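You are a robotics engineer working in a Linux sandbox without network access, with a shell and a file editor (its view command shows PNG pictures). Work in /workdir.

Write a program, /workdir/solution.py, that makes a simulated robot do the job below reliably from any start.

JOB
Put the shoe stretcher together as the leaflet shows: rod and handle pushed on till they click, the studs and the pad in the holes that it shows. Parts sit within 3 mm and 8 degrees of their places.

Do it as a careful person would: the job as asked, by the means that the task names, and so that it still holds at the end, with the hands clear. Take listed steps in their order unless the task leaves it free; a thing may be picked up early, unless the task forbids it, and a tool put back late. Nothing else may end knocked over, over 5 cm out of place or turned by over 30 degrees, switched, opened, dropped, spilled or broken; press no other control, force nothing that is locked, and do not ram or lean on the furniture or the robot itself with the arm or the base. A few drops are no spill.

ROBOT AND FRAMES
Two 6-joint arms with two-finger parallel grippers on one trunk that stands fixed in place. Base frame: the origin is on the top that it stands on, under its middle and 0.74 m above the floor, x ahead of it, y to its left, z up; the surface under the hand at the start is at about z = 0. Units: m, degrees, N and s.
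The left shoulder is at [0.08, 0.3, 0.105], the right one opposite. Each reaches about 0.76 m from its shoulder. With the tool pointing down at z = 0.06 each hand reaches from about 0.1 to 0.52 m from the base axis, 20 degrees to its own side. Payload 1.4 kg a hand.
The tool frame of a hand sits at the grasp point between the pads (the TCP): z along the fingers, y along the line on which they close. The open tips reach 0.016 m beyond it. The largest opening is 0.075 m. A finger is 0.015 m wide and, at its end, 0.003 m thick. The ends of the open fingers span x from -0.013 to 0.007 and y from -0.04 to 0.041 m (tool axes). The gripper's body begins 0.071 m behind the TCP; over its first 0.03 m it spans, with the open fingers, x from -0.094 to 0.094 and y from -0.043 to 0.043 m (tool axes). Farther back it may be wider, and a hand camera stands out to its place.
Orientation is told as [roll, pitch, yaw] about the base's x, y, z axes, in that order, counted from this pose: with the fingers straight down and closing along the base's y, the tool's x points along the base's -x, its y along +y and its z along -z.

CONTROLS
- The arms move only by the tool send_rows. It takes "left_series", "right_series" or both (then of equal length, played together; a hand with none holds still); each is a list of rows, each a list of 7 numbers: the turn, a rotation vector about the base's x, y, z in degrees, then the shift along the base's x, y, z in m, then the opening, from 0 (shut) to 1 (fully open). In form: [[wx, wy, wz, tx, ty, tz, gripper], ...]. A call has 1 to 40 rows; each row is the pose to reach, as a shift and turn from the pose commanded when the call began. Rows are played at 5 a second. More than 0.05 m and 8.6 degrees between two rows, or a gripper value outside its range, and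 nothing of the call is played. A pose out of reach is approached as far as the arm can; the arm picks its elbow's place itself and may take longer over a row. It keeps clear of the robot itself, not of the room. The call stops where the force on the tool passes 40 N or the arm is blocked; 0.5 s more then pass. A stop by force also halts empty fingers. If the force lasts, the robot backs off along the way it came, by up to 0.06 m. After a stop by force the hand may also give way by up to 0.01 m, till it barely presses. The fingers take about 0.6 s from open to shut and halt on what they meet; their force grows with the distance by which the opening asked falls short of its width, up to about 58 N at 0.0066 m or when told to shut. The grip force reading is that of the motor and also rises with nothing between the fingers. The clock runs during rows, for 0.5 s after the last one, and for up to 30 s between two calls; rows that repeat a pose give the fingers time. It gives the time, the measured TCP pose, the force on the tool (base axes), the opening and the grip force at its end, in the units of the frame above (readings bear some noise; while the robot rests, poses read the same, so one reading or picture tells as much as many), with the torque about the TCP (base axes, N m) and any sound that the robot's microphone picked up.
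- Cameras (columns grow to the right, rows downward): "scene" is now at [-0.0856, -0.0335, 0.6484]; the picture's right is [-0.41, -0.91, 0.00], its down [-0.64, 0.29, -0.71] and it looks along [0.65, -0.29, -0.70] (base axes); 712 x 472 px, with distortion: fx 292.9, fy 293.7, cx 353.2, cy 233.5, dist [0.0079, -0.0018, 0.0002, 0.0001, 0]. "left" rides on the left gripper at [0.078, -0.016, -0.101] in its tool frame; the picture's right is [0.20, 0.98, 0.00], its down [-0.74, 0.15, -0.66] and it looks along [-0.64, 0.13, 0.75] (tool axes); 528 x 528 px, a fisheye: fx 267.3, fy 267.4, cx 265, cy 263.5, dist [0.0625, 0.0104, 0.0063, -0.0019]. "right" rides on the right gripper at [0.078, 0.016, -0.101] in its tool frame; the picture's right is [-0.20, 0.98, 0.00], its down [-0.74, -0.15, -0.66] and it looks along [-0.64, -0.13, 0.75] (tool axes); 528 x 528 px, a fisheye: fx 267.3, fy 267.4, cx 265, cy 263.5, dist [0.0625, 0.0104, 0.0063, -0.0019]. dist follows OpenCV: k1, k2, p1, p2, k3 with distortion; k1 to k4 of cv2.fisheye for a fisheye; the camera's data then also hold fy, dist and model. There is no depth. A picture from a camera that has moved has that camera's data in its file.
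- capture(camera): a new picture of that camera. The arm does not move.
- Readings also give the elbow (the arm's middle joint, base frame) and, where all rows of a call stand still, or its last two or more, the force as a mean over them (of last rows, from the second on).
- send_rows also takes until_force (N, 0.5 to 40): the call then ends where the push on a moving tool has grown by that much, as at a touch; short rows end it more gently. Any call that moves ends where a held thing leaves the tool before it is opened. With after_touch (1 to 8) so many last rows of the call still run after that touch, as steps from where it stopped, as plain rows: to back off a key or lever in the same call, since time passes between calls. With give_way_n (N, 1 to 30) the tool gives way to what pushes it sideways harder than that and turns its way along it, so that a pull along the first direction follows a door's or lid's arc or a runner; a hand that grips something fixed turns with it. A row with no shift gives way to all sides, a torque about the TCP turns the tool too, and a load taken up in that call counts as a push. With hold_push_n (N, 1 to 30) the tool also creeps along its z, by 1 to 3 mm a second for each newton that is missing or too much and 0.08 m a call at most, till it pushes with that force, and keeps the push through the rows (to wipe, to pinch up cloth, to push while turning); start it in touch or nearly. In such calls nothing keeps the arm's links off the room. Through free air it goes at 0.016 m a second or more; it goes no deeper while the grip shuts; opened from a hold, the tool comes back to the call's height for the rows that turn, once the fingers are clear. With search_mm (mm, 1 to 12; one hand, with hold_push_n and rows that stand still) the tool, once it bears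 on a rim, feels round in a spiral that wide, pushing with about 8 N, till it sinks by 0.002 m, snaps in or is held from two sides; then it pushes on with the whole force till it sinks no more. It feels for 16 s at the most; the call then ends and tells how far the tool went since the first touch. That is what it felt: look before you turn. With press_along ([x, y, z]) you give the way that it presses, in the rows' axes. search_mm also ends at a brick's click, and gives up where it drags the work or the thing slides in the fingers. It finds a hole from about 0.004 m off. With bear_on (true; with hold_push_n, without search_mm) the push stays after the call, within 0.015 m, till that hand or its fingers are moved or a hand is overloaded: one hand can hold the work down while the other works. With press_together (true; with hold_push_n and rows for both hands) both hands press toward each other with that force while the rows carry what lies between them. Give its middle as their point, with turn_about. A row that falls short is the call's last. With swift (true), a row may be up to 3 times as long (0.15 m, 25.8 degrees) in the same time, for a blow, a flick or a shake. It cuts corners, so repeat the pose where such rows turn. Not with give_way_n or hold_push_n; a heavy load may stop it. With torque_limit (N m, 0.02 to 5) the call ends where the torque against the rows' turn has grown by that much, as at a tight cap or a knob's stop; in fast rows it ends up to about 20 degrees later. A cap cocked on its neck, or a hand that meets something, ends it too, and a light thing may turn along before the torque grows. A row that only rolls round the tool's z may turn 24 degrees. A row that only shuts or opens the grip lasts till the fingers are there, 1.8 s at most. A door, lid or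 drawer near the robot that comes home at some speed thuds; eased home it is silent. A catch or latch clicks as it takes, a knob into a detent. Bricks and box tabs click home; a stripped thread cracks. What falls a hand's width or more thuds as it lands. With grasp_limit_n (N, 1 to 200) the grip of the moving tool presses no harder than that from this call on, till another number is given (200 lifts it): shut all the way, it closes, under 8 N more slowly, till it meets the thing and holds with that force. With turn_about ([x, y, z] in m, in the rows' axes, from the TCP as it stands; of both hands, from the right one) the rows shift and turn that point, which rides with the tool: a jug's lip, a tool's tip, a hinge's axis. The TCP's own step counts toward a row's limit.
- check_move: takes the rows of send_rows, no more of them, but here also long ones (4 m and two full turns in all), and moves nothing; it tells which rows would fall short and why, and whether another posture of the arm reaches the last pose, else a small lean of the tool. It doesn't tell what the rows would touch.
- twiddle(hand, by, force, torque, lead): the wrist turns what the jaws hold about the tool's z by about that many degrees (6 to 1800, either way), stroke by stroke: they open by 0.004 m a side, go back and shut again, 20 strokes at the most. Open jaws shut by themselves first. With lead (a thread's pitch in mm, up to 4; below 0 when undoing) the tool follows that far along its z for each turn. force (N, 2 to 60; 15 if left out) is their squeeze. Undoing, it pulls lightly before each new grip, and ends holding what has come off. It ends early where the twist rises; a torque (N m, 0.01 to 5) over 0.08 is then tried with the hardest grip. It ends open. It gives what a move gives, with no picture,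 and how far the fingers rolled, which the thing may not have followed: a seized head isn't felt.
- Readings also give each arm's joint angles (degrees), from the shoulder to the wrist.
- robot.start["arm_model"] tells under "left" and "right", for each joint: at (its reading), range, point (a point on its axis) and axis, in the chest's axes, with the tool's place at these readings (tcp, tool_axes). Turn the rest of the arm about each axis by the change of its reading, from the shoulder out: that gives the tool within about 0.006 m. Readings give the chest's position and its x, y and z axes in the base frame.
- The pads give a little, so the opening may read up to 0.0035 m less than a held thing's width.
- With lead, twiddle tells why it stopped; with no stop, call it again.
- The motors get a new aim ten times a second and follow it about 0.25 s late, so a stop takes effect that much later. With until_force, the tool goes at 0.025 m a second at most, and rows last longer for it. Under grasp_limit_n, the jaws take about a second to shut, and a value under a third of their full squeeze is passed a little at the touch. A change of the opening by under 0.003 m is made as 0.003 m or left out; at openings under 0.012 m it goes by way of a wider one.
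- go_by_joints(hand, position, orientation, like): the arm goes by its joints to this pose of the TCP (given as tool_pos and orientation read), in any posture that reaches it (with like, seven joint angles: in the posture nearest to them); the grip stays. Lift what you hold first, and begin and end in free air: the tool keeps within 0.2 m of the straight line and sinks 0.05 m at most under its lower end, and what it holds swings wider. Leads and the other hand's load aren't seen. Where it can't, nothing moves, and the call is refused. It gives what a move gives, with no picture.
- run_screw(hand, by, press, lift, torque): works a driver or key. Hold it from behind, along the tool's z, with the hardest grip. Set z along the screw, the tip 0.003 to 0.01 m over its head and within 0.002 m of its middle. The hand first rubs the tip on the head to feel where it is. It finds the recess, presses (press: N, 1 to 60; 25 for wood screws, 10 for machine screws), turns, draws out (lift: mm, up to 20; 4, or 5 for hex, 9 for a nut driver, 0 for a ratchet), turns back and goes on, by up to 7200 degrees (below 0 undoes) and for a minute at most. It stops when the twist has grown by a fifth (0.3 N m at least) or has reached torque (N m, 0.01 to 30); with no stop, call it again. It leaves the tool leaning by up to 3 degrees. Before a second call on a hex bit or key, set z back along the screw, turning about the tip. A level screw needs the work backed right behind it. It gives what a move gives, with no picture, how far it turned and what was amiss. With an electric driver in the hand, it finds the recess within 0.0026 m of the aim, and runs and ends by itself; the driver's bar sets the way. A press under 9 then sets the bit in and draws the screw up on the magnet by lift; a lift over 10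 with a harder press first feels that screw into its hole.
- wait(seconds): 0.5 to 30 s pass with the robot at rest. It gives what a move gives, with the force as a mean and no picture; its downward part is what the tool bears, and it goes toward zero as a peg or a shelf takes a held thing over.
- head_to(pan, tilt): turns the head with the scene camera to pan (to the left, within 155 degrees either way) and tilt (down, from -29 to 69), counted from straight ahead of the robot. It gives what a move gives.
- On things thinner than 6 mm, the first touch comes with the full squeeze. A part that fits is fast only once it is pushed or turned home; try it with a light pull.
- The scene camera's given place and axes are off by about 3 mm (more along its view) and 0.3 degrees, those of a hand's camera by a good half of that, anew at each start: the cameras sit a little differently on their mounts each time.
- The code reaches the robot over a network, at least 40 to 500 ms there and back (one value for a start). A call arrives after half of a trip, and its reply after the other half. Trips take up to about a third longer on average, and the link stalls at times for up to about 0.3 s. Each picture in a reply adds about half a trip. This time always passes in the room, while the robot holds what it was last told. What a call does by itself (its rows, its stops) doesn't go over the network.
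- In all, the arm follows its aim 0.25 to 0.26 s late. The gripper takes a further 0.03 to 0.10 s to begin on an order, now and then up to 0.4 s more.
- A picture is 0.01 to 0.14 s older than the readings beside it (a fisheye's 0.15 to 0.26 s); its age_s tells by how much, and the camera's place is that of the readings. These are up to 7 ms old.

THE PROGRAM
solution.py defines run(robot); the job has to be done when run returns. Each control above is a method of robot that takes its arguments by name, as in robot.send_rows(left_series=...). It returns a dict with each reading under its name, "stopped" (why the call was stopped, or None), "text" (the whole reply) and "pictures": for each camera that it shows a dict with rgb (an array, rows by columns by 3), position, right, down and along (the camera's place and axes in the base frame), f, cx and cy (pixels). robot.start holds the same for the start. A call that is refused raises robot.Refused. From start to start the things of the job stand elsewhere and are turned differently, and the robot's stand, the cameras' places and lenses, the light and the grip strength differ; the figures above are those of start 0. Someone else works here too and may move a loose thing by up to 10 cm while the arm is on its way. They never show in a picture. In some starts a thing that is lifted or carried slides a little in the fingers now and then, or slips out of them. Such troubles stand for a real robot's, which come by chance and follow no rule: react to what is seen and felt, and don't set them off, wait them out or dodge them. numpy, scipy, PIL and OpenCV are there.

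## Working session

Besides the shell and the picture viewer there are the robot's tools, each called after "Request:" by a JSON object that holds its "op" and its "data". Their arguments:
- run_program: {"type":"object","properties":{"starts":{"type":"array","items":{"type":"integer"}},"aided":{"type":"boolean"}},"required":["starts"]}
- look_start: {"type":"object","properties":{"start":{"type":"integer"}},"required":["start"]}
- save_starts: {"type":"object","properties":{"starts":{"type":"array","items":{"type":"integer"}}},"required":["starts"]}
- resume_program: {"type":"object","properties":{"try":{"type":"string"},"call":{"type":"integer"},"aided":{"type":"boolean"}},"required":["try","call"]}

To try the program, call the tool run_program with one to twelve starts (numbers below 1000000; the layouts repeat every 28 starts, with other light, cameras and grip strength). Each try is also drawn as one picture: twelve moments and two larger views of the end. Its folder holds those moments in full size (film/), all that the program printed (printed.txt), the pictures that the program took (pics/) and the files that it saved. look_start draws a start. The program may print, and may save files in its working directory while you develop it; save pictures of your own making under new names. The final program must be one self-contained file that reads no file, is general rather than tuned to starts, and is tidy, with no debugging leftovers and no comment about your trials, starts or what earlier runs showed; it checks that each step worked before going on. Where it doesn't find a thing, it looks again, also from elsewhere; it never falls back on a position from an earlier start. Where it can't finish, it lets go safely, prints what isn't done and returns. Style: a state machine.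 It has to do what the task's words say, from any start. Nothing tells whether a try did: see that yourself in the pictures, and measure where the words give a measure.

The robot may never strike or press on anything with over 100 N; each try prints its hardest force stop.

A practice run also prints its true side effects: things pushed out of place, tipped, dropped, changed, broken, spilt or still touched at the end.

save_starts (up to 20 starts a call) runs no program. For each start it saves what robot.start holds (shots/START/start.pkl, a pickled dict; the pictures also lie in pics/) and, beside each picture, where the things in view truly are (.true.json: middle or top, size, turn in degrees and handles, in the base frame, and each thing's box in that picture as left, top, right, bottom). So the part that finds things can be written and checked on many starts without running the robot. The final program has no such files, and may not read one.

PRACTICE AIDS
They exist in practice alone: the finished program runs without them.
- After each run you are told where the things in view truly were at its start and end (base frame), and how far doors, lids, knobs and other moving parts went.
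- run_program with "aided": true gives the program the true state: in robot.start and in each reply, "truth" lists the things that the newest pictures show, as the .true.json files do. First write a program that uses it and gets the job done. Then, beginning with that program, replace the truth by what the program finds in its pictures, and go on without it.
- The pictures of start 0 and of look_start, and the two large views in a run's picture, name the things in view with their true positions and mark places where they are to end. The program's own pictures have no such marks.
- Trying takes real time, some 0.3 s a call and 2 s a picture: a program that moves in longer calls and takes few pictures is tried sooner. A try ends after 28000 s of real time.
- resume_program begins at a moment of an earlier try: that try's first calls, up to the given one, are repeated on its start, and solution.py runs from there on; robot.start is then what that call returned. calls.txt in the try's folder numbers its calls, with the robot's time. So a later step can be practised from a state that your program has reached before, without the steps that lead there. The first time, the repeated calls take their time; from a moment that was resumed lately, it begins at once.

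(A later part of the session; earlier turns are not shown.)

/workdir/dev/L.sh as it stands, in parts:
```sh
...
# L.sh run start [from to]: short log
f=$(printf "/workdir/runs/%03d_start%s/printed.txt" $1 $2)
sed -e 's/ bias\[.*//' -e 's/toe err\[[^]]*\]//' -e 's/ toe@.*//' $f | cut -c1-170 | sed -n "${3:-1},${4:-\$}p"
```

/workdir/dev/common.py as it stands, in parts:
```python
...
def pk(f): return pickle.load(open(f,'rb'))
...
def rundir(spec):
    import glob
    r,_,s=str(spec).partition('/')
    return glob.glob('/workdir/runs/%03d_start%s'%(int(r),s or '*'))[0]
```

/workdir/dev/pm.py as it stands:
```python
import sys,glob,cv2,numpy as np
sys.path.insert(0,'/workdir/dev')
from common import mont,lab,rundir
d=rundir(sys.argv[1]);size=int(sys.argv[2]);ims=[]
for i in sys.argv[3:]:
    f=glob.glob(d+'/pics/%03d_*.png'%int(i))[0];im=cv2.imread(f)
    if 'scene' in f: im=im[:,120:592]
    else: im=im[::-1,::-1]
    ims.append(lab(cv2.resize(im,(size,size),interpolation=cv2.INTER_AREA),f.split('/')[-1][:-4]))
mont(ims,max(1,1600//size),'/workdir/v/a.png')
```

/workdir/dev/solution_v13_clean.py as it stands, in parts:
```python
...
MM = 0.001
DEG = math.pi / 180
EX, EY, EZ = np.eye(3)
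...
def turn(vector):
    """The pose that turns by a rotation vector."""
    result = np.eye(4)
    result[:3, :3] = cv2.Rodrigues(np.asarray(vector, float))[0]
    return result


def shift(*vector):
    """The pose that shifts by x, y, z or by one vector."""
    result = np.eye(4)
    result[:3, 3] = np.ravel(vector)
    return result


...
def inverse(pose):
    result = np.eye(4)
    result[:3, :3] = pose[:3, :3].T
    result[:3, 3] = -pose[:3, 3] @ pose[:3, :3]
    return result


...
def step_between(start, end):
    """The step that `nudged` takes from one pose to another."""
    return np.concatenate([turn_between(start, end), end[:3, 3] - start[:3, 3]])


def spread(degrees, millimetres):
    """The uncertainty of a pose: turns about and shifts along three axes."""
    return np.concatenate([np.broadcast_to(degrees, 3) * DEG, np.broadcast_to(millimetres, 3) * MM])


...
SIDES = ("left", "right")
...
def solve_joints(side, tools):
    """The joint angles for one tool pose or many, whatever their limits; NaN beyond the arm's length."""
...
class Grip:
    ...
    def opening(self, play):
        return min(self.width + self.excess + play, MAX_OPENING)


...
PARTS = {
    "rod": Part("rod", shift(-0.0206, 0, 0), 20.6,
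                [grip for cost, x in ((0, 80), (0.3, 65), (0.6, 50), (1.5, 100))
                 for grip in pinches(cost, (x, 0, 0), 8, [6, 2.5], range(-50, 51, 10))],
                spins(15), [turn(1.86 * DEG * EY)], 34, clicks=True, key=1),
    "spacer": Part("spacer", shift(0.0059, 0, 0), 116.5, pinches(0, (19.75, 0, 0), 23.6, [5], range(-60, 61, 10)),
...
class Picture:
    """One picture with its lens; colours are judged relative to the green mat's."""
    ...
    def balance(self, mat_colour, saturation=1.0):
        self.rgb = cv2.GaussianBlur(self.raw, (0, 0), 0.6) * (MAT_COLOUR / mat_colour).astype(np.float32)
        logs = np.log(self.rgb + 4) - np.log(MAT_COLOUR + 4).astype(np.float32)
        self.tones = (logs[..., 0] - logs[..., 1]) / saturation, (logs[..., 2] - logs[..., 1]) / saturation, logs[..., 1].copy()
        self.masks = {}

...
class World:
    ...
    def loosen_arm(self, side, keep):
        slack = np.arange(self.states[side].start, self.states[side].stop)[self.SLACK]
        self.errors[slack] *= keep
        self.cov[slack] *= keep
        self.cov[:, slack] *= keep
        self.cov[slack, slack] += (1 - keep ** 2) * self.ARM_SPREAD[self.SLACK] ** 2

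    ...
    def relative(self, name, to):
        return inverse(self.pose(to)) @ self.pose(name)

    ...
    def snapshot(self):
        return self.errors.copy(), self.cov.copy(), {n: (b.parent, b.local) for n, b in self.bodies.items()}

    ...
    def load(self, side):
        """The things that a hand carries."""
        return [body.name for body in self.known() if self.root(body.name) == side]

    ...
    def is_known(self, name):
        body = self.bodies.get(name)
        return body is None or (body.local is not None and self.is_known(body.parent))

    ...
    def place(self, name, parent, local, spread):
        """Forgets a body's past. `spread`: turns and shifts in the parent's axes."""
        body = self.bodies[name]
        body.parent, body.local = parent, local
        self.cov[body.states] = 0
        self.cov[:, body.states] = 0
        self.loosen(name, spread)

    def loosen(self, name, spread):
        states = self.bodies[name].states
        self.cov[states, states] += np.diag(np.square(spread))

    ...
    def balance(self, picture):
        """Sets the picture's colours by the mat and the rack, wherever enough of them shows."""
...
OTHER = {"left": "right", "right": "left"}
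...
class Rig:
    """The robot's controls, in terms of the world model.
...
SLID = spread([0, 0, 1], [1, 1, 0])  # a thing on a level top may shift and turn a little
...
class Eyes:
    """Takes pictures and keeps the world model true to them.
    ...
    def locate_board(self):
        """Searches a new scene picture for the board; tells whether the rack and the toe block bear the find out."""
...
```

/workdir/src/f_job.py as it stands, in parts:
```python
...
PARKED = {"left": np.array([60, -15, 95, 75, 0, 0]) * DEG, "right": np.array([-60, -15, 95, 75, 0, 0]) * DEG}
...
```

View /workdir/v/a.png

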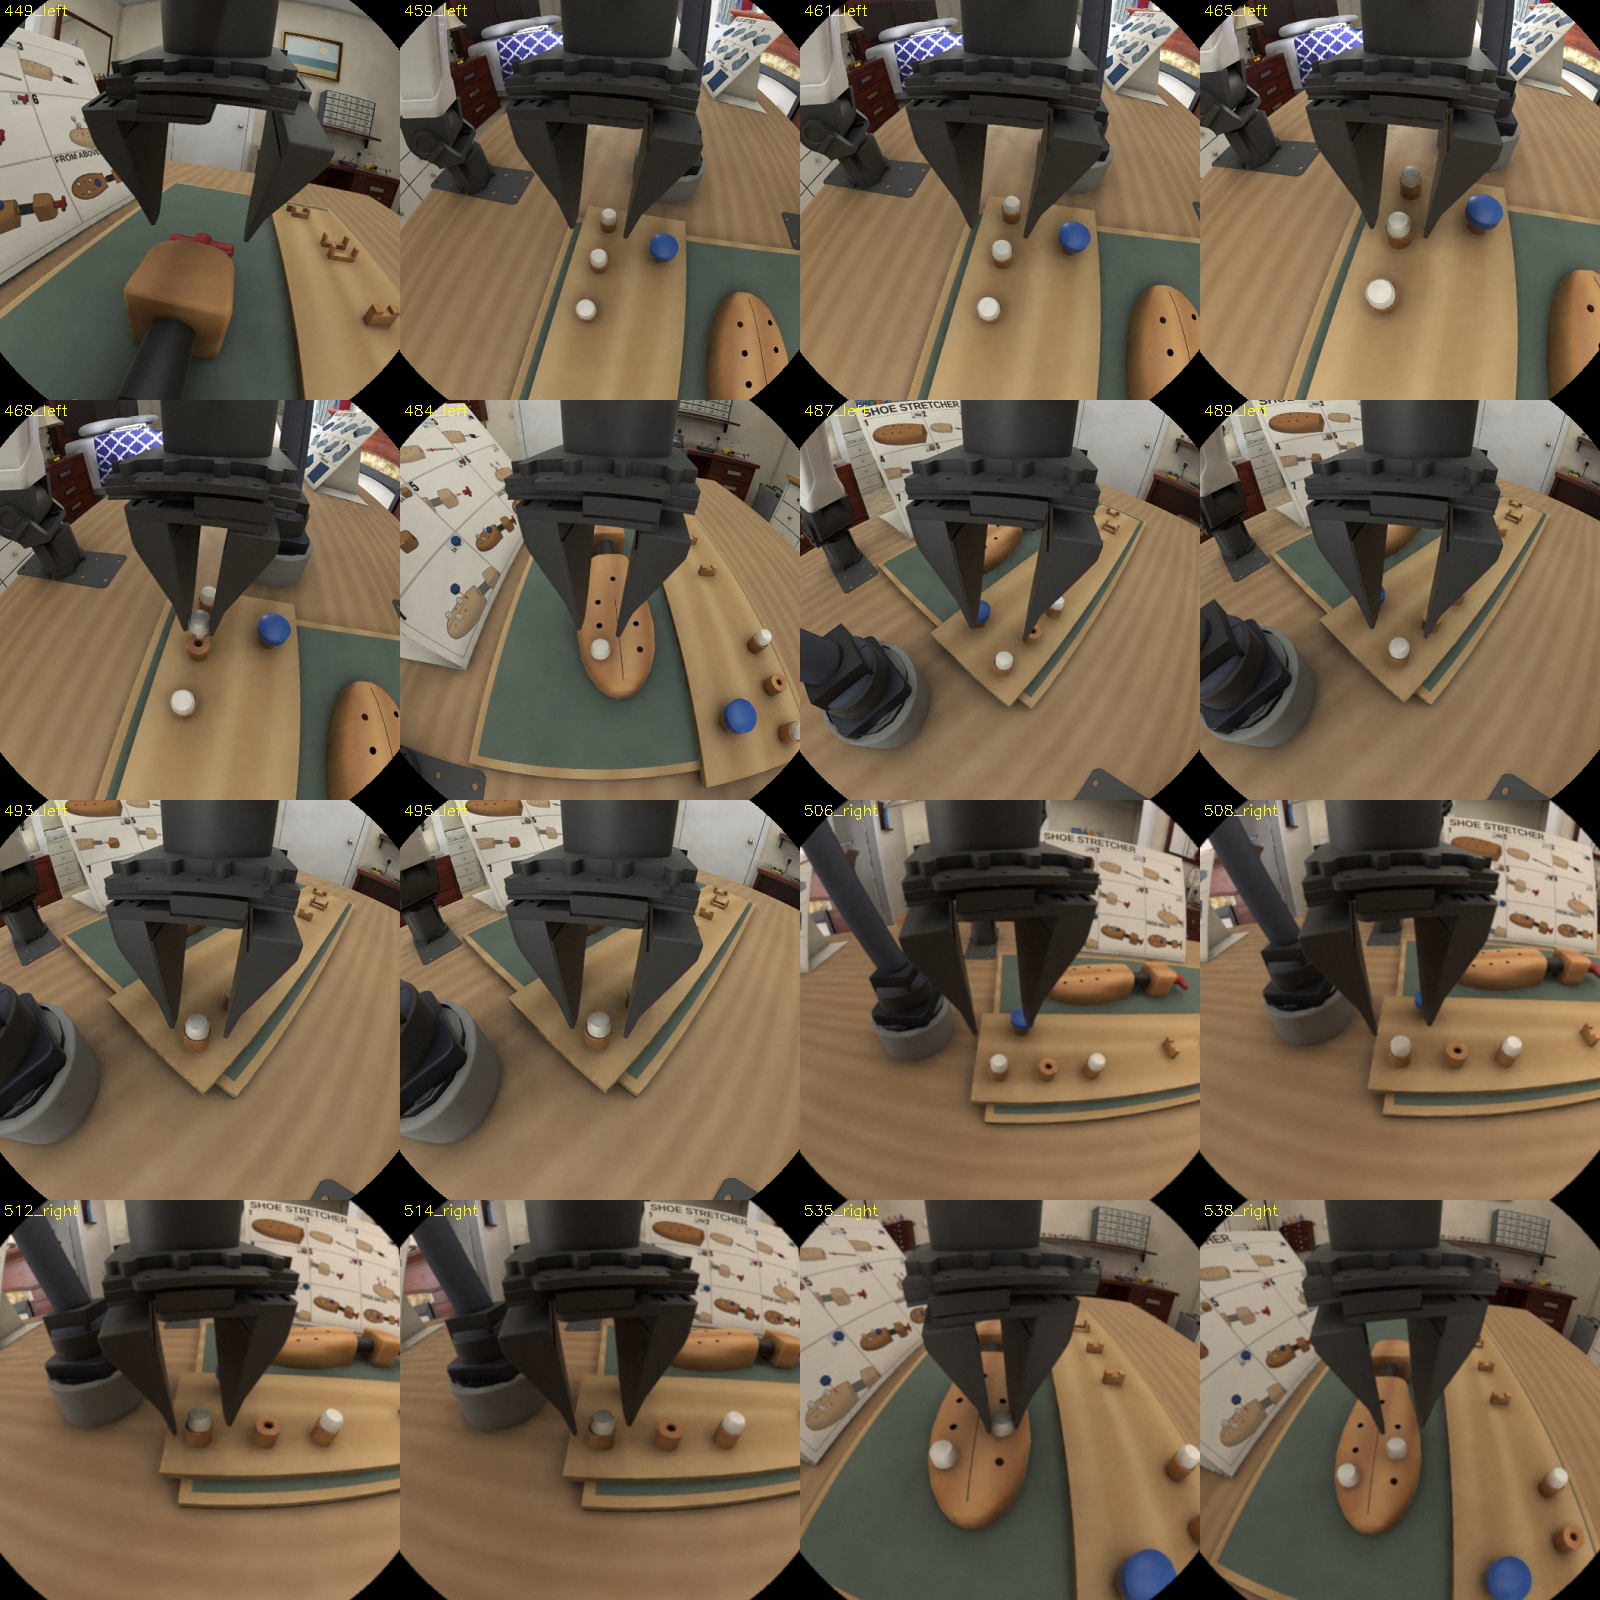

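```bash
cd /workdir && awk '$1>225 && $1<345' runs/053_start879640/calls.txt | awk '{printf "%s:%.0f%s ", $1,$2,substr($4,1,1)}'; echo; ls runs/053_start879640/pics | grep png | sed 's/.png//' | awk -F_ '$1>255 && $1<400' | tr '\n' ' '; grep -n '"rack"' src/b*.py src/c*.py; grep -n "RACK" -B1 -A14 src/b2_parts.py | sed -n 1,70p
```

```text
226:563s 227:563c 228:567s 229:567c 230:571s 231:571c 232:574s 233:578s 234:578c 235:580s 236:586s 237:589s 238:589c 239:593s 240:593c 241:597s 242:597c 243:601s 244:601c 245:605s 246:605c 247:607s 248:610s 249:610c 250:615s 251:616s 252:616c 253:620s 254:621s 255:621c 256:625s 257:625c 258:629s 259:629c 260:633s 261:633c 262:636s 263:636c 264:640s 265:640c 266:642s 267:642c 268:645s 269:649s 270:650s 271:650c 272:654s 273:654c 274:658s 275:658c 276:661s 277:661c 278:665s 279:665c 280:671s 281:671c 282:677s 283:677c 284:683s 285:683c 286:685s 287:687s 288:688s 289:688c 290:690s 291:692s 292:692c 293:698s 294:704s 295:706s 296:708s 297:714s 298:716s 299:718s 300:723s 301:725s 302:725c 303:729s 304:729c 305:733s 306:739s 307:742s 308:745s 309:748s 310:752s 311:754s 312:754c 313:758s 314:758c 315:760s 316:763s 317:763c 318:767s 319:767c 320:771s 321:771c 322:775s 323:775c 324:778s 325:781s 326:781c 327:786s 328:786c 329:790s 330:791c 331:795s 332:797s 333:800s 334:800c 335:806s 336:809s 337:811s 338:816s 339:820s 340:820c 341:824s 342:824c 343:828s 344:828c 
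258_left 266_right 268_right 270_right 272_right 275_right 280_left 282_left 284_left 286_left 288_left 291_left 294_left 298_left 300_left 302_left 304_left 306_left 308_left 310_left 314_left 317_left 319_left 321_left 323_left 325_left 327_left 329_left 333_left 337_left 347_right 350_right 358_right 360_right 363_right 365_right 368_right 370_right 373_right 375_right 377_right 381_right 388_left 390_left 392_left 394_left 396_left 398_left src/b2_parts.py:71:    "board": board_solids(), "rack": rack_solids(), "leaflet": leaflet_solids(), "toe": toe_solids(),
src/c2_search.py:17:        if owner not in (*names, "board", "rack") and solid.opaque:
src/c2_search.py:81:    for name, solid in (("rack", SHAPES["rack"][0]), ("board", SHAPES["board"][1])):
src/c2_search.py:83:            return np.array([*point[:2], MAT_HEIGHT + RACK_HEIGHT * (name == "rack")])
src/c_vision.py:422:            colours = self.colours_on(picture, "rack", (-0.27, 0.28), (-0.045, 0.05), 0.009) if self.is_known("rack") else []
3-
4:MAT_HEIGHT, RACK_HEIGHT = 0.009, 0.0073
5-BOARD_WIDTH = 0.33
6-AXIS_HEIGHT = 24  # mm, of the bores in both blocks
7-UP = frame(EZ, -EX, (0, 0, 0))
8-HOLES = [(-117.05, 17, 2.23), (-117.05, -17, 2.23), (-92.05, 17, 5.64), (-92.05, -17, 5.64),
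9-         (-67.05, 17, 9.41), (-67.05, -17, 9.41), (-40.05, 0, 14.98)]
10-
11-
12-def board_solids():
13-    return [Solid(box((-292, 292), (-156.8, 156.8), (-0.02, 0)), "mat", opaque=False, samples=200, blur=0.15),
14-            Solid(box((-300, 300), (-165, 165), (-9, -0.1)), margin=0)]
15-
16-
17-def rack_solids():
18-    posts = [(-260.5, -30), (-212.5, -30), (-164.5, -30), (-235.5, 30)]
```

```bash
cd /workdir && sed -n 17,32p src/b2_parts.py; python3 dev/pm.py 53/879640 400 333 337 347 350 358 360 363 365 368 370 373 381
```

```text
def rack_solids():
    posts = [(-260.5, -30), (-212.5, -30), (-164.5, -30), (-235.5, 30)]
    cradles = [(-47, -9.3, 12.5, 24), (42, -9.3, 12.5, 24), (125, -9.2, 16, 19), (146, -9.2, 16, 19),
               (229, 15, 13, 20), (244, 15, 13, 17)]  # x, y, half width, height
    return ([Solid(box((-285, 285), (-60, 60), (7.29, 7.31)), "lit wood", opaque=False, samples=160, blur=0.15),
             Solid(box((-285, 285), (-60, 60), (0, 7.2)), margin=0)]
            + [Solid(carry(shift(x, y, 0) @ UP, lathe([(7, 9), (23.3, 9)], 12)), margin=0) for x, y in posts]
            + [Solid(box((x - 4, x + 4), (y + sign * half, y + sign * (half - 7)), (7, top)))
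               for x, y, half, top in cradles for sign in (1, -1)])


def leaflet_solids():
    face = np.vstack([box((-210, 210), (-96.5, -93), (0,)), box((-210, 210), (56, 59.5), (265,))])
    stand = np.vstack([box((-208, 208), (-93, 96.5), (0,)), box((-208, 208), (59.5,), (262,))])
    return [Solid(face, "white", roughness=1.5, margin=5), Solid(stand, "white", samples=0)]
```

View /workdir/v/a.png

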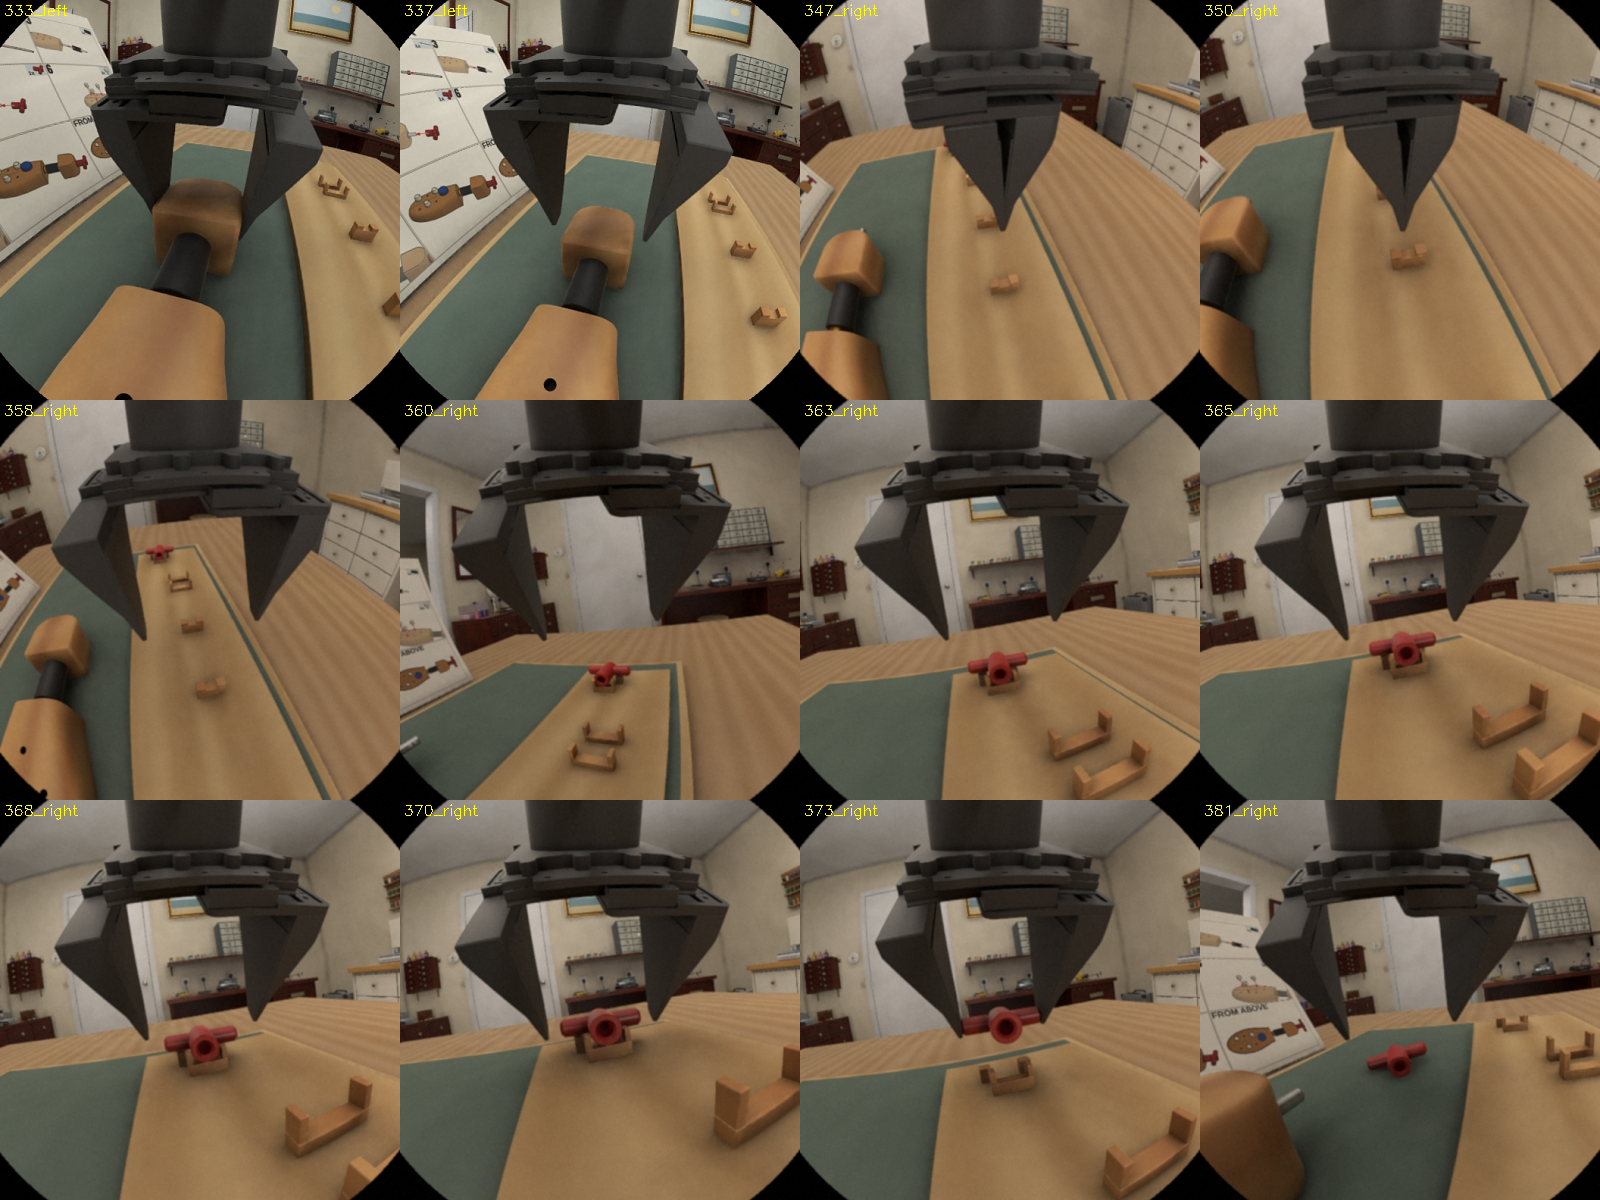

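```bash
cd /workdir && grep -H "followed rack" runs/0[345]*/printed.txt | sed 's/runs\///; s/\/printed.txt//' | cut -c1-110 | tail -40; echo; grep -H "followed \(stud\|pad\)" runs/0[45]*/printed.txt | sed 's/runs\///; s/\/printed.txt//' | cut -c1-110 | tail -20; sed -n '/    def fit(self, picture/,/^    def [a-z_]*(self, [a-z]*, [a-z]*, [a-z]*, XX/p' src/c_vision.py | head -90
```

```text
031_start595:   followed rack [0.  0.  0.2 2.6 1.8 0. ]

041_start61019:   followed pad [ 0.   0.  -0.2  0.3 -0.7 -0. ]
041_start62001:   followed stud1 [-0.1 -0.2  0.9  5.3  0.4 -0.1]
041_start62001:   followed stud2 [-0.1 -0.1 -0.8  5.5  0.7 -0. ]
041_start62001:   followed pad [ 0.   0.   2.1  6.5 -0.1 -0. ]
041_start62001:   followed stud3 [-0.  -0.1  1.   6.8 -0.   0. ]
041_start63004:   followed pad [ 0.   0.  -0.6 -0.3 -1.4 -0. ]
043_start71033:   followed pad [-0.  -0.  -2.1 -0.2 -1.5 -0. ]
046_start279577:   followed pad [-0.  -0.  -0.6 -0.1 -1.7 -0. ]
046_start279577:   followed pad [ 0.   0.   1.2  0.5  2.2 -0. ]
046_start65015:   followed pad [-0.  -0.   1.7  0.1 -1.7  0. ]
046_start65015:   followed pad [ 0.  -0.  -0.4  0.   1.7 -0. ]
050_start343888:   followed pad [ 0.   0.   2.2  0.3 -1.1 -0. ]
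    def fit(self, picture, names, reaches=(24, 14, 8, 4, 2.5, 2.5), passive=(), start=None):
        """Corrects the state by the outlines of the named things and gives the Match of each.

        The search for edges narrows through `reaches` (pixels) and begins a step `start` from the
        present state. `passive` things are only compared.
        """
        prior, total = self.snapshot(), np.zeros(len(self.cov)) if start is None else start
        self._step(total)
        for reach in reaches:
            eye, camera_twists = self.camera_pose(picture)[:3, 3], self.camera_twists(picture)
            twists = {name: self.twists(name) - camera_twists for name in names}
            information, pull = np.zeros_like(self.cov), np.zeros(len(self.cov))
            matched = {name: np.zeros(3) for name in names}
            for outline in self.outlines(picture, names):
                scale = picture.focal[0] / np.linalg.norm(outline.points - eye, axis=1, keepdims=True)
                slopes = scale * np.hstack([np.cross(outline.points, outline.normals), outline.normals])
                slopes = slopes @ twists[outline.body]
                offset, sure = self.measure(picture, outline, slopes, reach)
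                noise = np.hypot(0.6, outline.solid.roughness * scale[:, 0])
                weight = np.maximum(sure, 0) * (outline.body not in passive) / (noise ** 2 + (reach / 10) ** 2)
                weight /= 1 + (offset / np.maximum(reach / 3, noise)) ** 2
                target, common = offset + slopes @ total, weight @ slopes
                share = 1 / (weight.sum() + 1 / outline.solid.blur ** 2)  # an outline may seem evenly too wide
                information += slopes.T @ (weight[:, None] * slopes) - share * np.outer(common, common)
                pull += (weight * target) @ slopes - share * common * (weight @ target)
                matched[outline.body] += [np.sum((sure > 0) & (np.abs(offset) < 0.6 + noise)), np.sum(sure >= 0), len(sure)]
            cov = np.linalg.solve(np.eye(len(total)) + prior[1] @ information, prior[1])
            total = cov @ pull
            self.restore(prior)
            self._step(total)
        self.cov = (cov + cov.T) / 2
        return {name: Match(*counts) for name, counts in matched.items()}
```

```bash
cd /workdir && sed -n 179,340p src/c_vision.py; cat runs/053_start879640/pics/459_left.json | head -c 700; grep -n "class Picture" -A28 src/c_vision.py
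```

```text
    def __init__(self, start):
        count = len(self.ARM_SPREAD)
        self.states = {"left": slice(0, count), "right": slice(count, 2 * count),
                       "scene": slice(2 * count, 2 * count + 6)}
        first = 2 * count + 6
        self.bodies = {name: Body(name, slice(first + 6 * i, first + 6 * i + 6)) for i, name in enumerate(SHAPES)}
        self.errors = np.zeros(first)
        for side in SIDES:
            self.errors[self.states[side]][self.SAG] = self.USUAL_SAG
        spread = np.concatenate([self.ARM_SPREAD, self.ARM_SPREAD, self.SCENE_SPREAD, np.zeros(6 * len(SHAPES))])
        self.cov = np.diag(spread ** 2)
        self.joints = {side: read_joints(start, side) for side in SIDES}
        self.opening = {side: start[side + "_opening"] for side in SIDES}
        self.mount = {side: inverse(read_tool(start, side)) @ Picture(side, start["pictures"][side]).given_pose
                      for side in SIDES}
        self.mount_readings = {side: 0 for side in SIDES}
        self.colours = {}

    # -- arms

    def learn_mount(self, picture):
        """Averages the readings of a camera's place on its hand."""
        side = picture.camera
        self.mount_readings[side] += 1
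        old, new = self.mount[side], inverse(Chain(side, self.joints[side]).tool) @ picture.given_pose
        self.mount[side] = nudged(old, step_between(old, new) / self.mount_readings[side])

    def take_readings(self, reply):
        for side in SIDES:
            q = read_joints(reply, side)
            travel = np.abs(q - self.joints[side]).max()
            self.joints[side], self.opening[side] = q, reply[side + "_opening"]
            self.loosen_arm(side, math.exp(-travel / (25 * DEG) - 0.01))

    def loosen_arm(self, side, keep):
        slack = np.arange(self.states[side].start, self.states[side].stop)[self.SLACK]
        self.errors[slack] *= keep
        self.cov[slack] *= keep
        self.cov[:, slack] *= keep
        self.cov[slack, slack] += (1 - keep ** 2) * self.ARM_SPREAD[self.SLACK] ** 2

    def true_chain(self, side, q):
        errors = self.errors[self.states[side]]
        return Chain(side, q + errors[self.OFFSET] + errors[self.SAG] * Chain(side, q).weight_torques())

    def hand_at(self, side, q):
        """Where the hand truly is when the joints read q."""
        errors = self.errors[self.states[side]]
        tool = shift(errors[self.FOOT]) @ self.true_chain(side, q).tool
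        return tool @ nudged(np.eye(4), errors[self.SLACK])

    def rough_joints(self, side, tools):
        """The joint readings for one pose of the hand or many, but for the arm's sag."""
        errors = self.errors[self.states[side]]
        bare = shift(-errors[self.FOOT]) @ tools @ inverse(nudged(np.eye(4), errors[self.SLACK]))
        return solve_joints(side, bare) - errors[self.OFFSET]

    def joints_for(self, side, tool):
        """The joint readings that truly bring the hand to a pose."""
        q = self.rough_joints(side, tool)
        return q - self.errors[self.states[side]][self.SAG] * Chain(side, q).weight_torques()

    # -- poses and how they depend on the state

    def pose(self, name):
        if name is None:
            return np.eye(4)
        if name in SIDES:
            return self.hand_at(name, self.joints[name])
        return self.pose(self.bodies[name].parent) @ self.bodies[name].local

    def relative(self, name, to):
        return inverse(self.pose(to)) @ self.pose(name)

    def twists(self, name):
        result = np.zeros((6, len(self.cov)))
        if name in SIDES:
            own, tool = result[:, self.states[name]], self.pose(name)
            own[:, self.OFFSET] = self.true_chain(name, self.joints[name]).twists()
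            own[:, self.SAG] = own[:, self.OFFSET] * Chain(name, self.joints[name]).weight_torques()
            own[3:, self.FOOT] = np.eye(3)
            own[:, self.SLACK] = twist_matrix(tool[:3, :3], tool[:3, 3])
        elif name is not None:
            body = self.bodies[name]
            result = self.twists(body.parent)
            result[:, body.states] = twist_matrix(self.pose(body.parent)[:3, :3], self.pose(name)[:3, 3])
        return result

    def camera_pose(self, picture):
        if picture.camera == "scene":
            return picture.given_pose @ nudged(np.eye(4), self.errors[self.states["scene"]])
        return self.pose(picture.camera) @ self.hand_camera(picture.camera)

    def hand_camera(self, side):
        return self.mount[side] @ nudged(np.eye(4), self.errors[self.states[side]][self.SEAT])

    def camera_twists(self, picture):
        pose = self.camera_pose(picture)
        own = twist_matrix(pose[:3, :3], pose[:3, 3])
        if picture.camera == "scene":
            result = self.twists(None)
            result[:, self.states["scene"]] = own
        else:
            result = self.twists(picture.camera)
            result[:, self.states[picture.camera]][:, self.SEAT] = own
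        return result

    def snapshot(self):
        return self.errors.copy(), self.cov.copy(), {n: (b.parent, b.local) for n, b in self.bodies.items()}

    def restore(self, snapshot):
        self.errors, self.cov = snapshot[0].copy(), snapshot[1].copy()
        for name, (parent, local) in snapshot[2].items():
            self.bodies[name].parent, self.bodies[name].local = parent, local

    def _step(self, step):
        self.errors = self.errors + step[:len(self.errors)]
        for body in self.known():
            body.local = nudged(body.local, step[body.states])

    def root(self, name):
        """The hand that carries a thing, or None."""
        while name in self.bodies:
            name = self.bodies[name].parent
        return name

    def family(self, name):
        """A thing and all that is on it."""
        return [name] + [member for body in self.known() if body.parent == name for member in self.family(body.name)]

    def load(self, side):
        """The things that a hand carries."""
        return [body.name for body in self.known() if self.root(body.name) == side]

    def known(self):
        return [body for body in self.bodies.values() if self.is_known(body.name)]

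    def is_known(self, name):
        body = self.bodies.get(name)
        return body is None or (body.local is not None and self.is_known(body.parent))

    # -- changing beliefs about bodies

    def place(self, name, parent, local, spread):
        """Forgets a body's past. `spread`: turns and shifts in the parent's axes."""
        body = self.bodies[name]
        body.parent, body.local = parent, local
        self.cov[body.states] = 0
        self.cov[:, body.states] = 0
        self.loosen(name, spread)

    def loosen(self, name, spread):
        states = self.bodies[name].states
        self.cov[states, states] += np.diag(np.square(spread))

    def attach(self, name, parent):
        """Gives a body a new parent; it stays where it is."""
        body, change = self.bodies[name], np.eye(len(self.cov))
        change[body.states] = self._steps(name, parent)
        self.cov = change @ self.cov @ change.T
        body.parent, body.local = parent, self.relative(name, parent)

{"position": [0.2451, -0.0377, 0.2155], "right": [0.219, -0.9755, -0.0221], "down": [-0.75, -0.1827, 0.6357], "along": [-0.6242, -0.1227, -0.7716], "f": 267.3, "cx": 265.0, "cy": 263.5, "fy": 267.4, "dist": [0.0625, 0.0104, 0.0063, -0.0019], "model": "fisheye", "age_s": 0.184}17:class Picture:
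18-    """One picture with its lens; colours are judged relative to the green mat's."""
19-
20-    def __init__(self, camera, data):
21-        self.camera = camera
22-        self.raw = np.asarray(data["rgb"], np.float32)
23-        self.size = np.array(self.raw.shape[1::-1])
24-        self.focal = np.array([data["f"], data["fy"]])
25-        self.centre = np.array([data["cx"], data["cy"]])
26-        self.fisheye = data["model"] == "fisheye"
27-        self.bend = np.array(data["dist"][:4] if self.fisheye else [*data["dist"][:2], 0, 0])
28-        self.given_pose = frame(data["right"], data["along"], data["position"])
29-        self.balance(MAT_COLOUR)
30-
31-    def balance(self, mat_colour, saturation=1.0):
32-        self.rgb = cv2.GaussianBlur(self.raw, (0, 0), 0.6) * (MAT_COLOUR / mat_colour).astype(np.float32)
33-        logs = np.log(self.rgb + 4) - np.log(MAT_COLOUR + 4).astype(np.float32)
34-        self.tones = (logs[..., 0] - logs[..., 1]) / saturation, (logs[..., 2] - logs[..., 1]) / saturation, logs[..., 1].copy()
35-        self.masks = {}
36-
37-    def _distort(self, t):
38-        k, s = self.bend, t * t
39-        return t * (1 + s * (k[0] + s * (k[1] + s * (k[2] + s * k[3]))))
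40-
41-    def pixels(self, points):
42-        """Where points in the camera's frame appear."""
43-        off = np.hypot(points[..., 0], points[..., 1])
44-        angle = np.minimum(np.arctan2(off, points[..., 2]), 1.4)
45-        radius = self._distort(angle if self.fisheye else np.tan(np.minimum(angle, 1.1)))
```

Request:
{"op": "save_starts", "data": {"starts": [879640]}}

```text
shots/879640: start.pkl, pics/000_scene.true.json, pics/000_right.true.json, pics/000_left.true.json
```

```bash
cd /workdir && ls runs/053_start879640/pics | grep png | sed 's/.png//' | awk -F_ '$1<120' | tr '\n' ' '; grep -n "def read_joints" -A22 src/*.py | cut -d- -f3- | head -40; grep -n "def solve_joints" -A6 src/*.py; cat dev/common.py | head -40; python3 dev/pm.py 53/879640 400 375 377 388 394 402 405 407 412 418 421 424 445
```

```text
000_left 000_right 000_scene 001_scene 002_scene 005_right 011_left 015_scene 016_scene 021_left 032_left 034_left 037_left 039_left 043_left 049_right 051_right 054_right 056_right 059_right 061_right 065_right 068_right 071_right 074_right 076_right 079_right 091_right 094_right 103_right 105_right 108_right 110_right 112_right 115_right src/a_geometry.py:197:def read_joints(reply, side):
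    """The joint angles; the tool's pose gives them more finely, except with a stretched elbow."""
    q = np.delete(np.array(reply[side + "_joint angles"], float), 2) * DEG
    q[4] -= math.pi / 2
    if side == "left":
        q[[0, 4, 5]] *= -1
    fine = solve_joints(side, read_tool(reply, side))
    return fine if np.abs(fine - q).max() < 1.0 * DEG else q


src/a_geometry.py:169:def solve_joints(side, tools):
src/a_geometry.py-170-    """The joint angles for one tool pose or many, whatever their limits; NaN beyond the arm's length."""
src/a_geometry.py-171-    axes = tools[..., :3, :3]
src/a_geometry.py-172-    x, y, z = np.moveaxis(tools[..., :3, 3] - axes @ TOOL_OFFSET - SHOULDER[side], -1, 0)
src/a_geometry.py-173-    q0 = np.arctan2(y, x)
src/a_geometry.py-174-    cos, sin = np.cos(q0)[..., None], np.sin(q0)[..., None]
src/a_geometry.py-175-    outward, across = cos * axes[..., 0, :] + sin * axes[..., 1, :], cos * axes[..., 1, :] - sin * axes[..., 0, :]
import json,pickle,numpy as np,cv2
def project(cam,P):
    P=np.asarray(P,float).reshape(-1,3)-np.asarray(cam['position'])
    x=P@np.asarray(cam['right']);y=P@np.asarray(cam['down']);z=P@np.asarray(cam['along'])
    k=cam['dist']
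    if cam['model']=='fisheye':
        r=np.hypot(x,y);th=np.arctan2(r,z);t2=th*th
        td=th*(1+t2*(k[0]+t2*(k[1]+t2*(k[2]+t2*k[3]))))
        s=td/np.maximum(r,1e-12);a=x*s;b=y*s
    else:
        a=x/z;b=y/z;r2=a*a+b*b;d=1+r2*(k[0]+r2*(k[1]+r2*k[4]))
        a,b=a*d+2*k[2]*a*b+k[3]*(r2+2*a*a),b*d+k[2]*(r2+2*b*b)+2*k[3]*a*b
    return np.c_[cam['f']*a+cam['cx'],cam['fy']*b+cam['cy']]
def warp(cam,img,O,U,V,ur,vr,res):
    u=np.arange(ur[0],ur[1],res);v=np.arange(vr[0],vr[1],res)
    uu,vv=np.meshgrid(u,v)
    P=np.asarray(O)+uu[...,None]*np.asarray(U)+vv[...,None]*np.asarray(V)
    px=project(cam,P).reshape(len(v),len(u),2).astype(np.float32)
    return cv2.remap(img,px[...,0],px[...,1],cv2.INTER_CUBIC)
def load(s):
    d=pickle.load(open(f'shots/{s}/start.pkl','rb'))
    t=json.load(open(f'shots/{s}/pics/000_scene.true.json'))['things']
    return d,t
def get(t,n): 
    r=[x for x in t if n in x['name']]
    return r[0] if r else None
def pk(f): return pickle.load(open(f,'rb'))
def bgr(c): return np.ascontiguousarray(c['rgb'][...,::-1])
def mont(ims,n,f='v/a.png'):
    h=max(i.shape[0] for i in ims);w=max(i.shape[1] for i in ims)
    ims=[cv2.copyMakeBorder(i if i.ndim==3 else cv2.cvtColor(i,cv2.COLOR_GRAY2BGR),0,h-i.shape[0],0,w-i.shape[1],cv2.BORDER_CONSTANT) for i in ims]
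    while len(ims)%n: ims.append(np.zeros_like(ims[0]))
    cv2.imwrite(f,np.vstack([np.hstack(ims[i:i+n]) for i in range(0,len(ims),n)]))
def lab(im,t):
    im=np.ascontiguousarray(im);cv2.putText(im,str(t),(3,15),0,.5,(0,255,255),1);return im
def crop(im,x0,y0,x1,y1,k=3):
    return cv2.resize(im[y0:y1,x0:x1],None,fx=k,fy=k,interpolation=cv2.INTER_CUBIC)


def rundir(spec):
```

View /workdir/v/a.png

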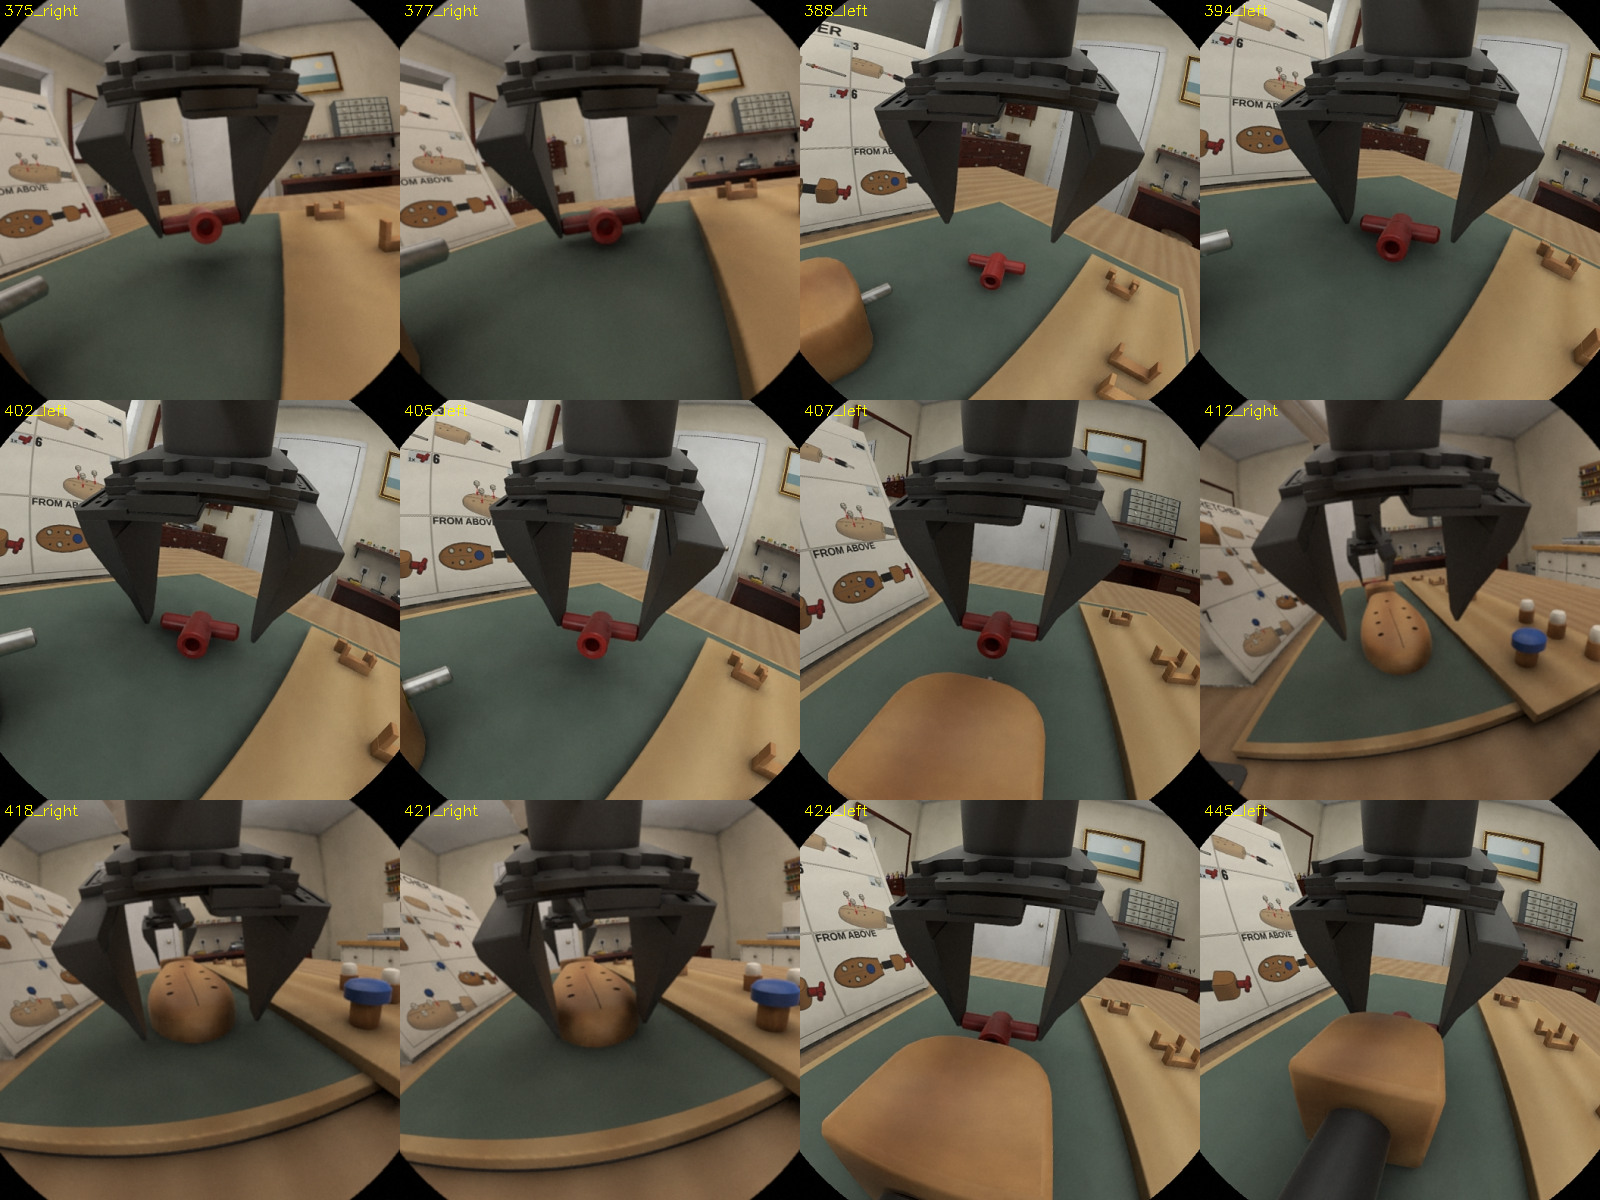

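```bash
cd /workdir && cat > dev/replay.py <<'E'
exec(open('/workdir/dev/load.py').read())
class FakeRig(Rig):
    def __init__(s,run,start):
        class R: pass
        r=R(); r.start=pk('/workdir/shots/%d/start.pkl'%start); Rig.__init__(s,r); s.dir=rundir('%s/%d'%(run,start))
    def cue(s,n,opening=0.075):
        f=glob.glob(s.dir+'/pics/%03d_*.png'%n)[0]; cam=f.split('_')[-1][:-4]
        d=json.load(open(f[:-3]+'json')); d['rgb']=cv2.imread(f)[...,::-1]; s.data=d; w=s.world
        if cam in SIDES:
            q=solve_joints(cam,Picture(cam,d).given_pose@inverse(w.mount[cam]))
            w.loosen_arm(cam,math.exp(-np.abs(q-w.joints[cam]).max()/(25*DEG)-0.01)); w.joints[cam]=q; w.joints[OTHER[cam]]=PARKED[OTHER[cam]]
            w.opening[cam]=opening; s.asked_opening[cam]=opening*(opening==0.075)
        return cam
    def capture(s,camera):
        p=Picture(camera,s.data)
        if s.world.is_known('board'): s.world.balance(p)
        return p
E
cat > dev/t104.py <<'E'
exec(open('/workdir/dev/replay.py').read())
rig=FakeRig(53,879640); w=rig.world; eyes=Eyes(rig)
_f=Eyes.follow
def follow(self,name,prior,*a):
    old=self.world.bodies[name].local; r=_f(self,name,prior,*a)
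    if r is not prior: print('   followed',name,step_between(old,self.world.bodies[name].local)/([DEG]*3+[MM]*3))
    return r
Eyes.follow=follow
def show(n):
    s=w.bodies['rack'].states
    print(n,'rack %.1f sd %.1f'%(w.relative('rack','board')[0,3]/MM,np.sqrt(w.cov[s,s][3,3])/MM),[round(w.relative(k,'rack')[0,3]/MM) for k in('stud1','stud2','stud3','pad')],' '.join('%s %.2f/%d'%(k,v.share,v.telling) for k,v in eyes.matches.items() if v.telling>9),eyes.lost)
rig.cue(1); print(eyes.locate_board())
def look(n,o=0.075):
    eyes.look(rig.cue(n,o)); show(n)
for n in (2,5,11,15,21,32,49,51): look(n)
for k in ('rod','spacer','toe'): w.bodies[k].local=None
w.place('toe','board',shift(-0.081,0.043,0.024)@turn(3*DEG*EZ),5*SLID)
for k in('rod','spacer','heel'): w.place(k,'toe',PARTS[k].seat,spread(1,[2,.2,.2]))
look(337); look(347,0.001); look(350,0.001)
w.bodies['rack'].local=w.bodies['rack'].local@shift(-0.028,0,0); w.loosen('rack',3*SLID)
for n in (358,360,363,365,368,370): look(n)
w.bodies['handle'].local=None; w.loosen('rack',SLID)
pickle.dump((w.snapshot(),dict(w.joints)),open('/workdir/dev/r104.pkl','wb'))
for n in (373,375,377): look(n,0.053)
for n in (381,388,390,392,394,396,398,400,402): look(n,0.0716)
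w.loosen('rack',SLID)
for n in (405,407): look(n,0.053)
for n in (412,414,416,418): look(n)
look(421,0.056)
for n in (424,426,428,430,445): look(n,0.053)
look(449,0.0616); look(459,0.034); look(461,0.034)
E
python3 dev/t104.py
```

```text
True
2 rack 0.1 sd 0.5 [-164, -212, -260, -235] board 0.55/112 rack 0.98/84 toe 0.86/86 rod 0.85/41 spacer 0.94/17 handle 0.71/21 stud3 1.00/10 pad 1.00/17 set()
5 rack -0.2 sd 0.5 [-164, -212, -260, -235] board 0.95/107 rack 1.00/83 toe 1.00/134 rod 0.61/92 right 0.97/98 set()
11 rack -0.1 sd 0.3 [-164, -212, -260, -235] board 0.93/164 rack 0.96/80 toe 1.00/139 rod 0.95/79 spacer 0.96/24 handle 0.60/10 stud1 1.00/17 stud2 1.00/16 stud3 0.94/18 pad 1.00/35 left 0.99/106 set()
15 rack -0.2 sd 0.2 [-164, -212, -260, -235] board 0.48/179 rack 0.98/83 toe 0.78/72 rod 0.85/41 spacer 0.88/17 handle 0.71/21 stud3 1.00/10 pad 1.00/17 set()
21 rack -0.1 sd 0.2 [-164, -212, -260, -235] board 0.80/125 rack 0.95/44 handle 1.00/37 left 1.00/96 set()
32 rack 0.2 sd 0.2 [-164, -212, -260, -235] board 0.97/136 rack 0.96/108 toe 1.00/154 rod 0.67/18 stud1 1.00/19 stud2 0.95/21 stud3 1.00/10 pad 1.00/44 left 0.99/102 set()
49 rack 0.1 sd 0.1 [-164, -212, -260, -235] board 0.77/171 rack 0.96/101 toe 0.95/57 rod 0.73/94 spacer 0.69/26 right 0.00/92 set()
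51 rack 0.1 sd 0.1 [-164, -212, -260, -235] board 0.71/155 rack 0.97/102 toe 0.98/46 rod 0.73/110 spacer 0.77/31 right 0.00/92 set()
337 rack 0.1 sd 0.1 [-164, -212, -260, -235] board 0.99/136 rack 1.00/81 toe 1.00/77 heel 0.98/114 spacer 0.84/43 left 0.00/47 set()
347 rack 0.1 sd 0.1 [-164, -212, -260, -235] board 0.99/192 rack 1.00/111 toe 0.98/53 heel 0.92/85 rod 0.55/11 spacer 0.97/32 set()
350 rack 0.1 sd 0.1 [-164, -212, -260, -235] board 0.98/157 rack 1.00/116 toe 1.00/47 heel 0.99/67 spacer 0.84/18 set()
358 rack -29.3 sd 1.3 [-164, -212, -260, -235] board 0.84/100 rack 1.00/118 toe 1.00/44 heel 0.97/79 spacer 0.96/27 handle 0.89/38 right 1.00/110 set()
360 rack -27.8 sd 0.5 [-164, -212, -260, -235] board 0.94/188 rack 1.00/159 handle 0.95/56 right 0.98/102 set()
363 rack -27.5 sd 0.4 [-164, -212, -260, -235] board 0.55/169 rack 0.99/152 handle 0.92/83 right 0.04/90 set()
365 rack -27.4 sd 0.3 [-164, -212, -260, -235] board 0.96/96 rack 1.00/45 handle 0.96/91 right 0.01/94 set()
368 rack -27.3 sd 0.3 [-164, -212, -260, -235] board 0.80/95 rack 1.00/51 handle 0.97/100 right 0.02/98 set()
370 rack -27.3 sd 0.3 [-164, -212, -260, -235] board 0.63/105 rack 0.81/41 handle 0.84/106 right 0.02/102 set()Traceback (most recent call last):
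  File "/workdir/dev/t104.py", line 24, in <module>
    for n in (373,375,377): look(n,0.053)
                            ~~~~^^^^^^^^^
  File "/workdir/dev/t104.py", line 14, in look
    eyes.look(rig.cue(n,o)); show(n)
    ~~~~~~~~~^^^^^^^^^^^^^^
  File "/workdir/src/e2_eyes.py", line 51, in look
    self.try_other_starts(prior, fresh)
    ~~~~~~~~~~~~~~~~~~~~~^^^^^^^^^^^^^^
  File "/workdir/src/e2_eyes.py", line 67, in try_other_starts
    start = self.rig.dice.multivariate_normal(np.zeros(len(world.cov)), world.cov, check_valid="ignore")
  File "numpy/random/_generator.pyx", line 3918, in numpy.random._generator.Generator.multivariate_normal
    u, s, vh = gufunc(a, signature=signature)
               ~~~~~~^^^^^^^^^^^^^^^^^^^^^^^^
    raise LinAlgError("SVD did not converge")
numpy.linalg.LinAlgError: SVD did not converge
```

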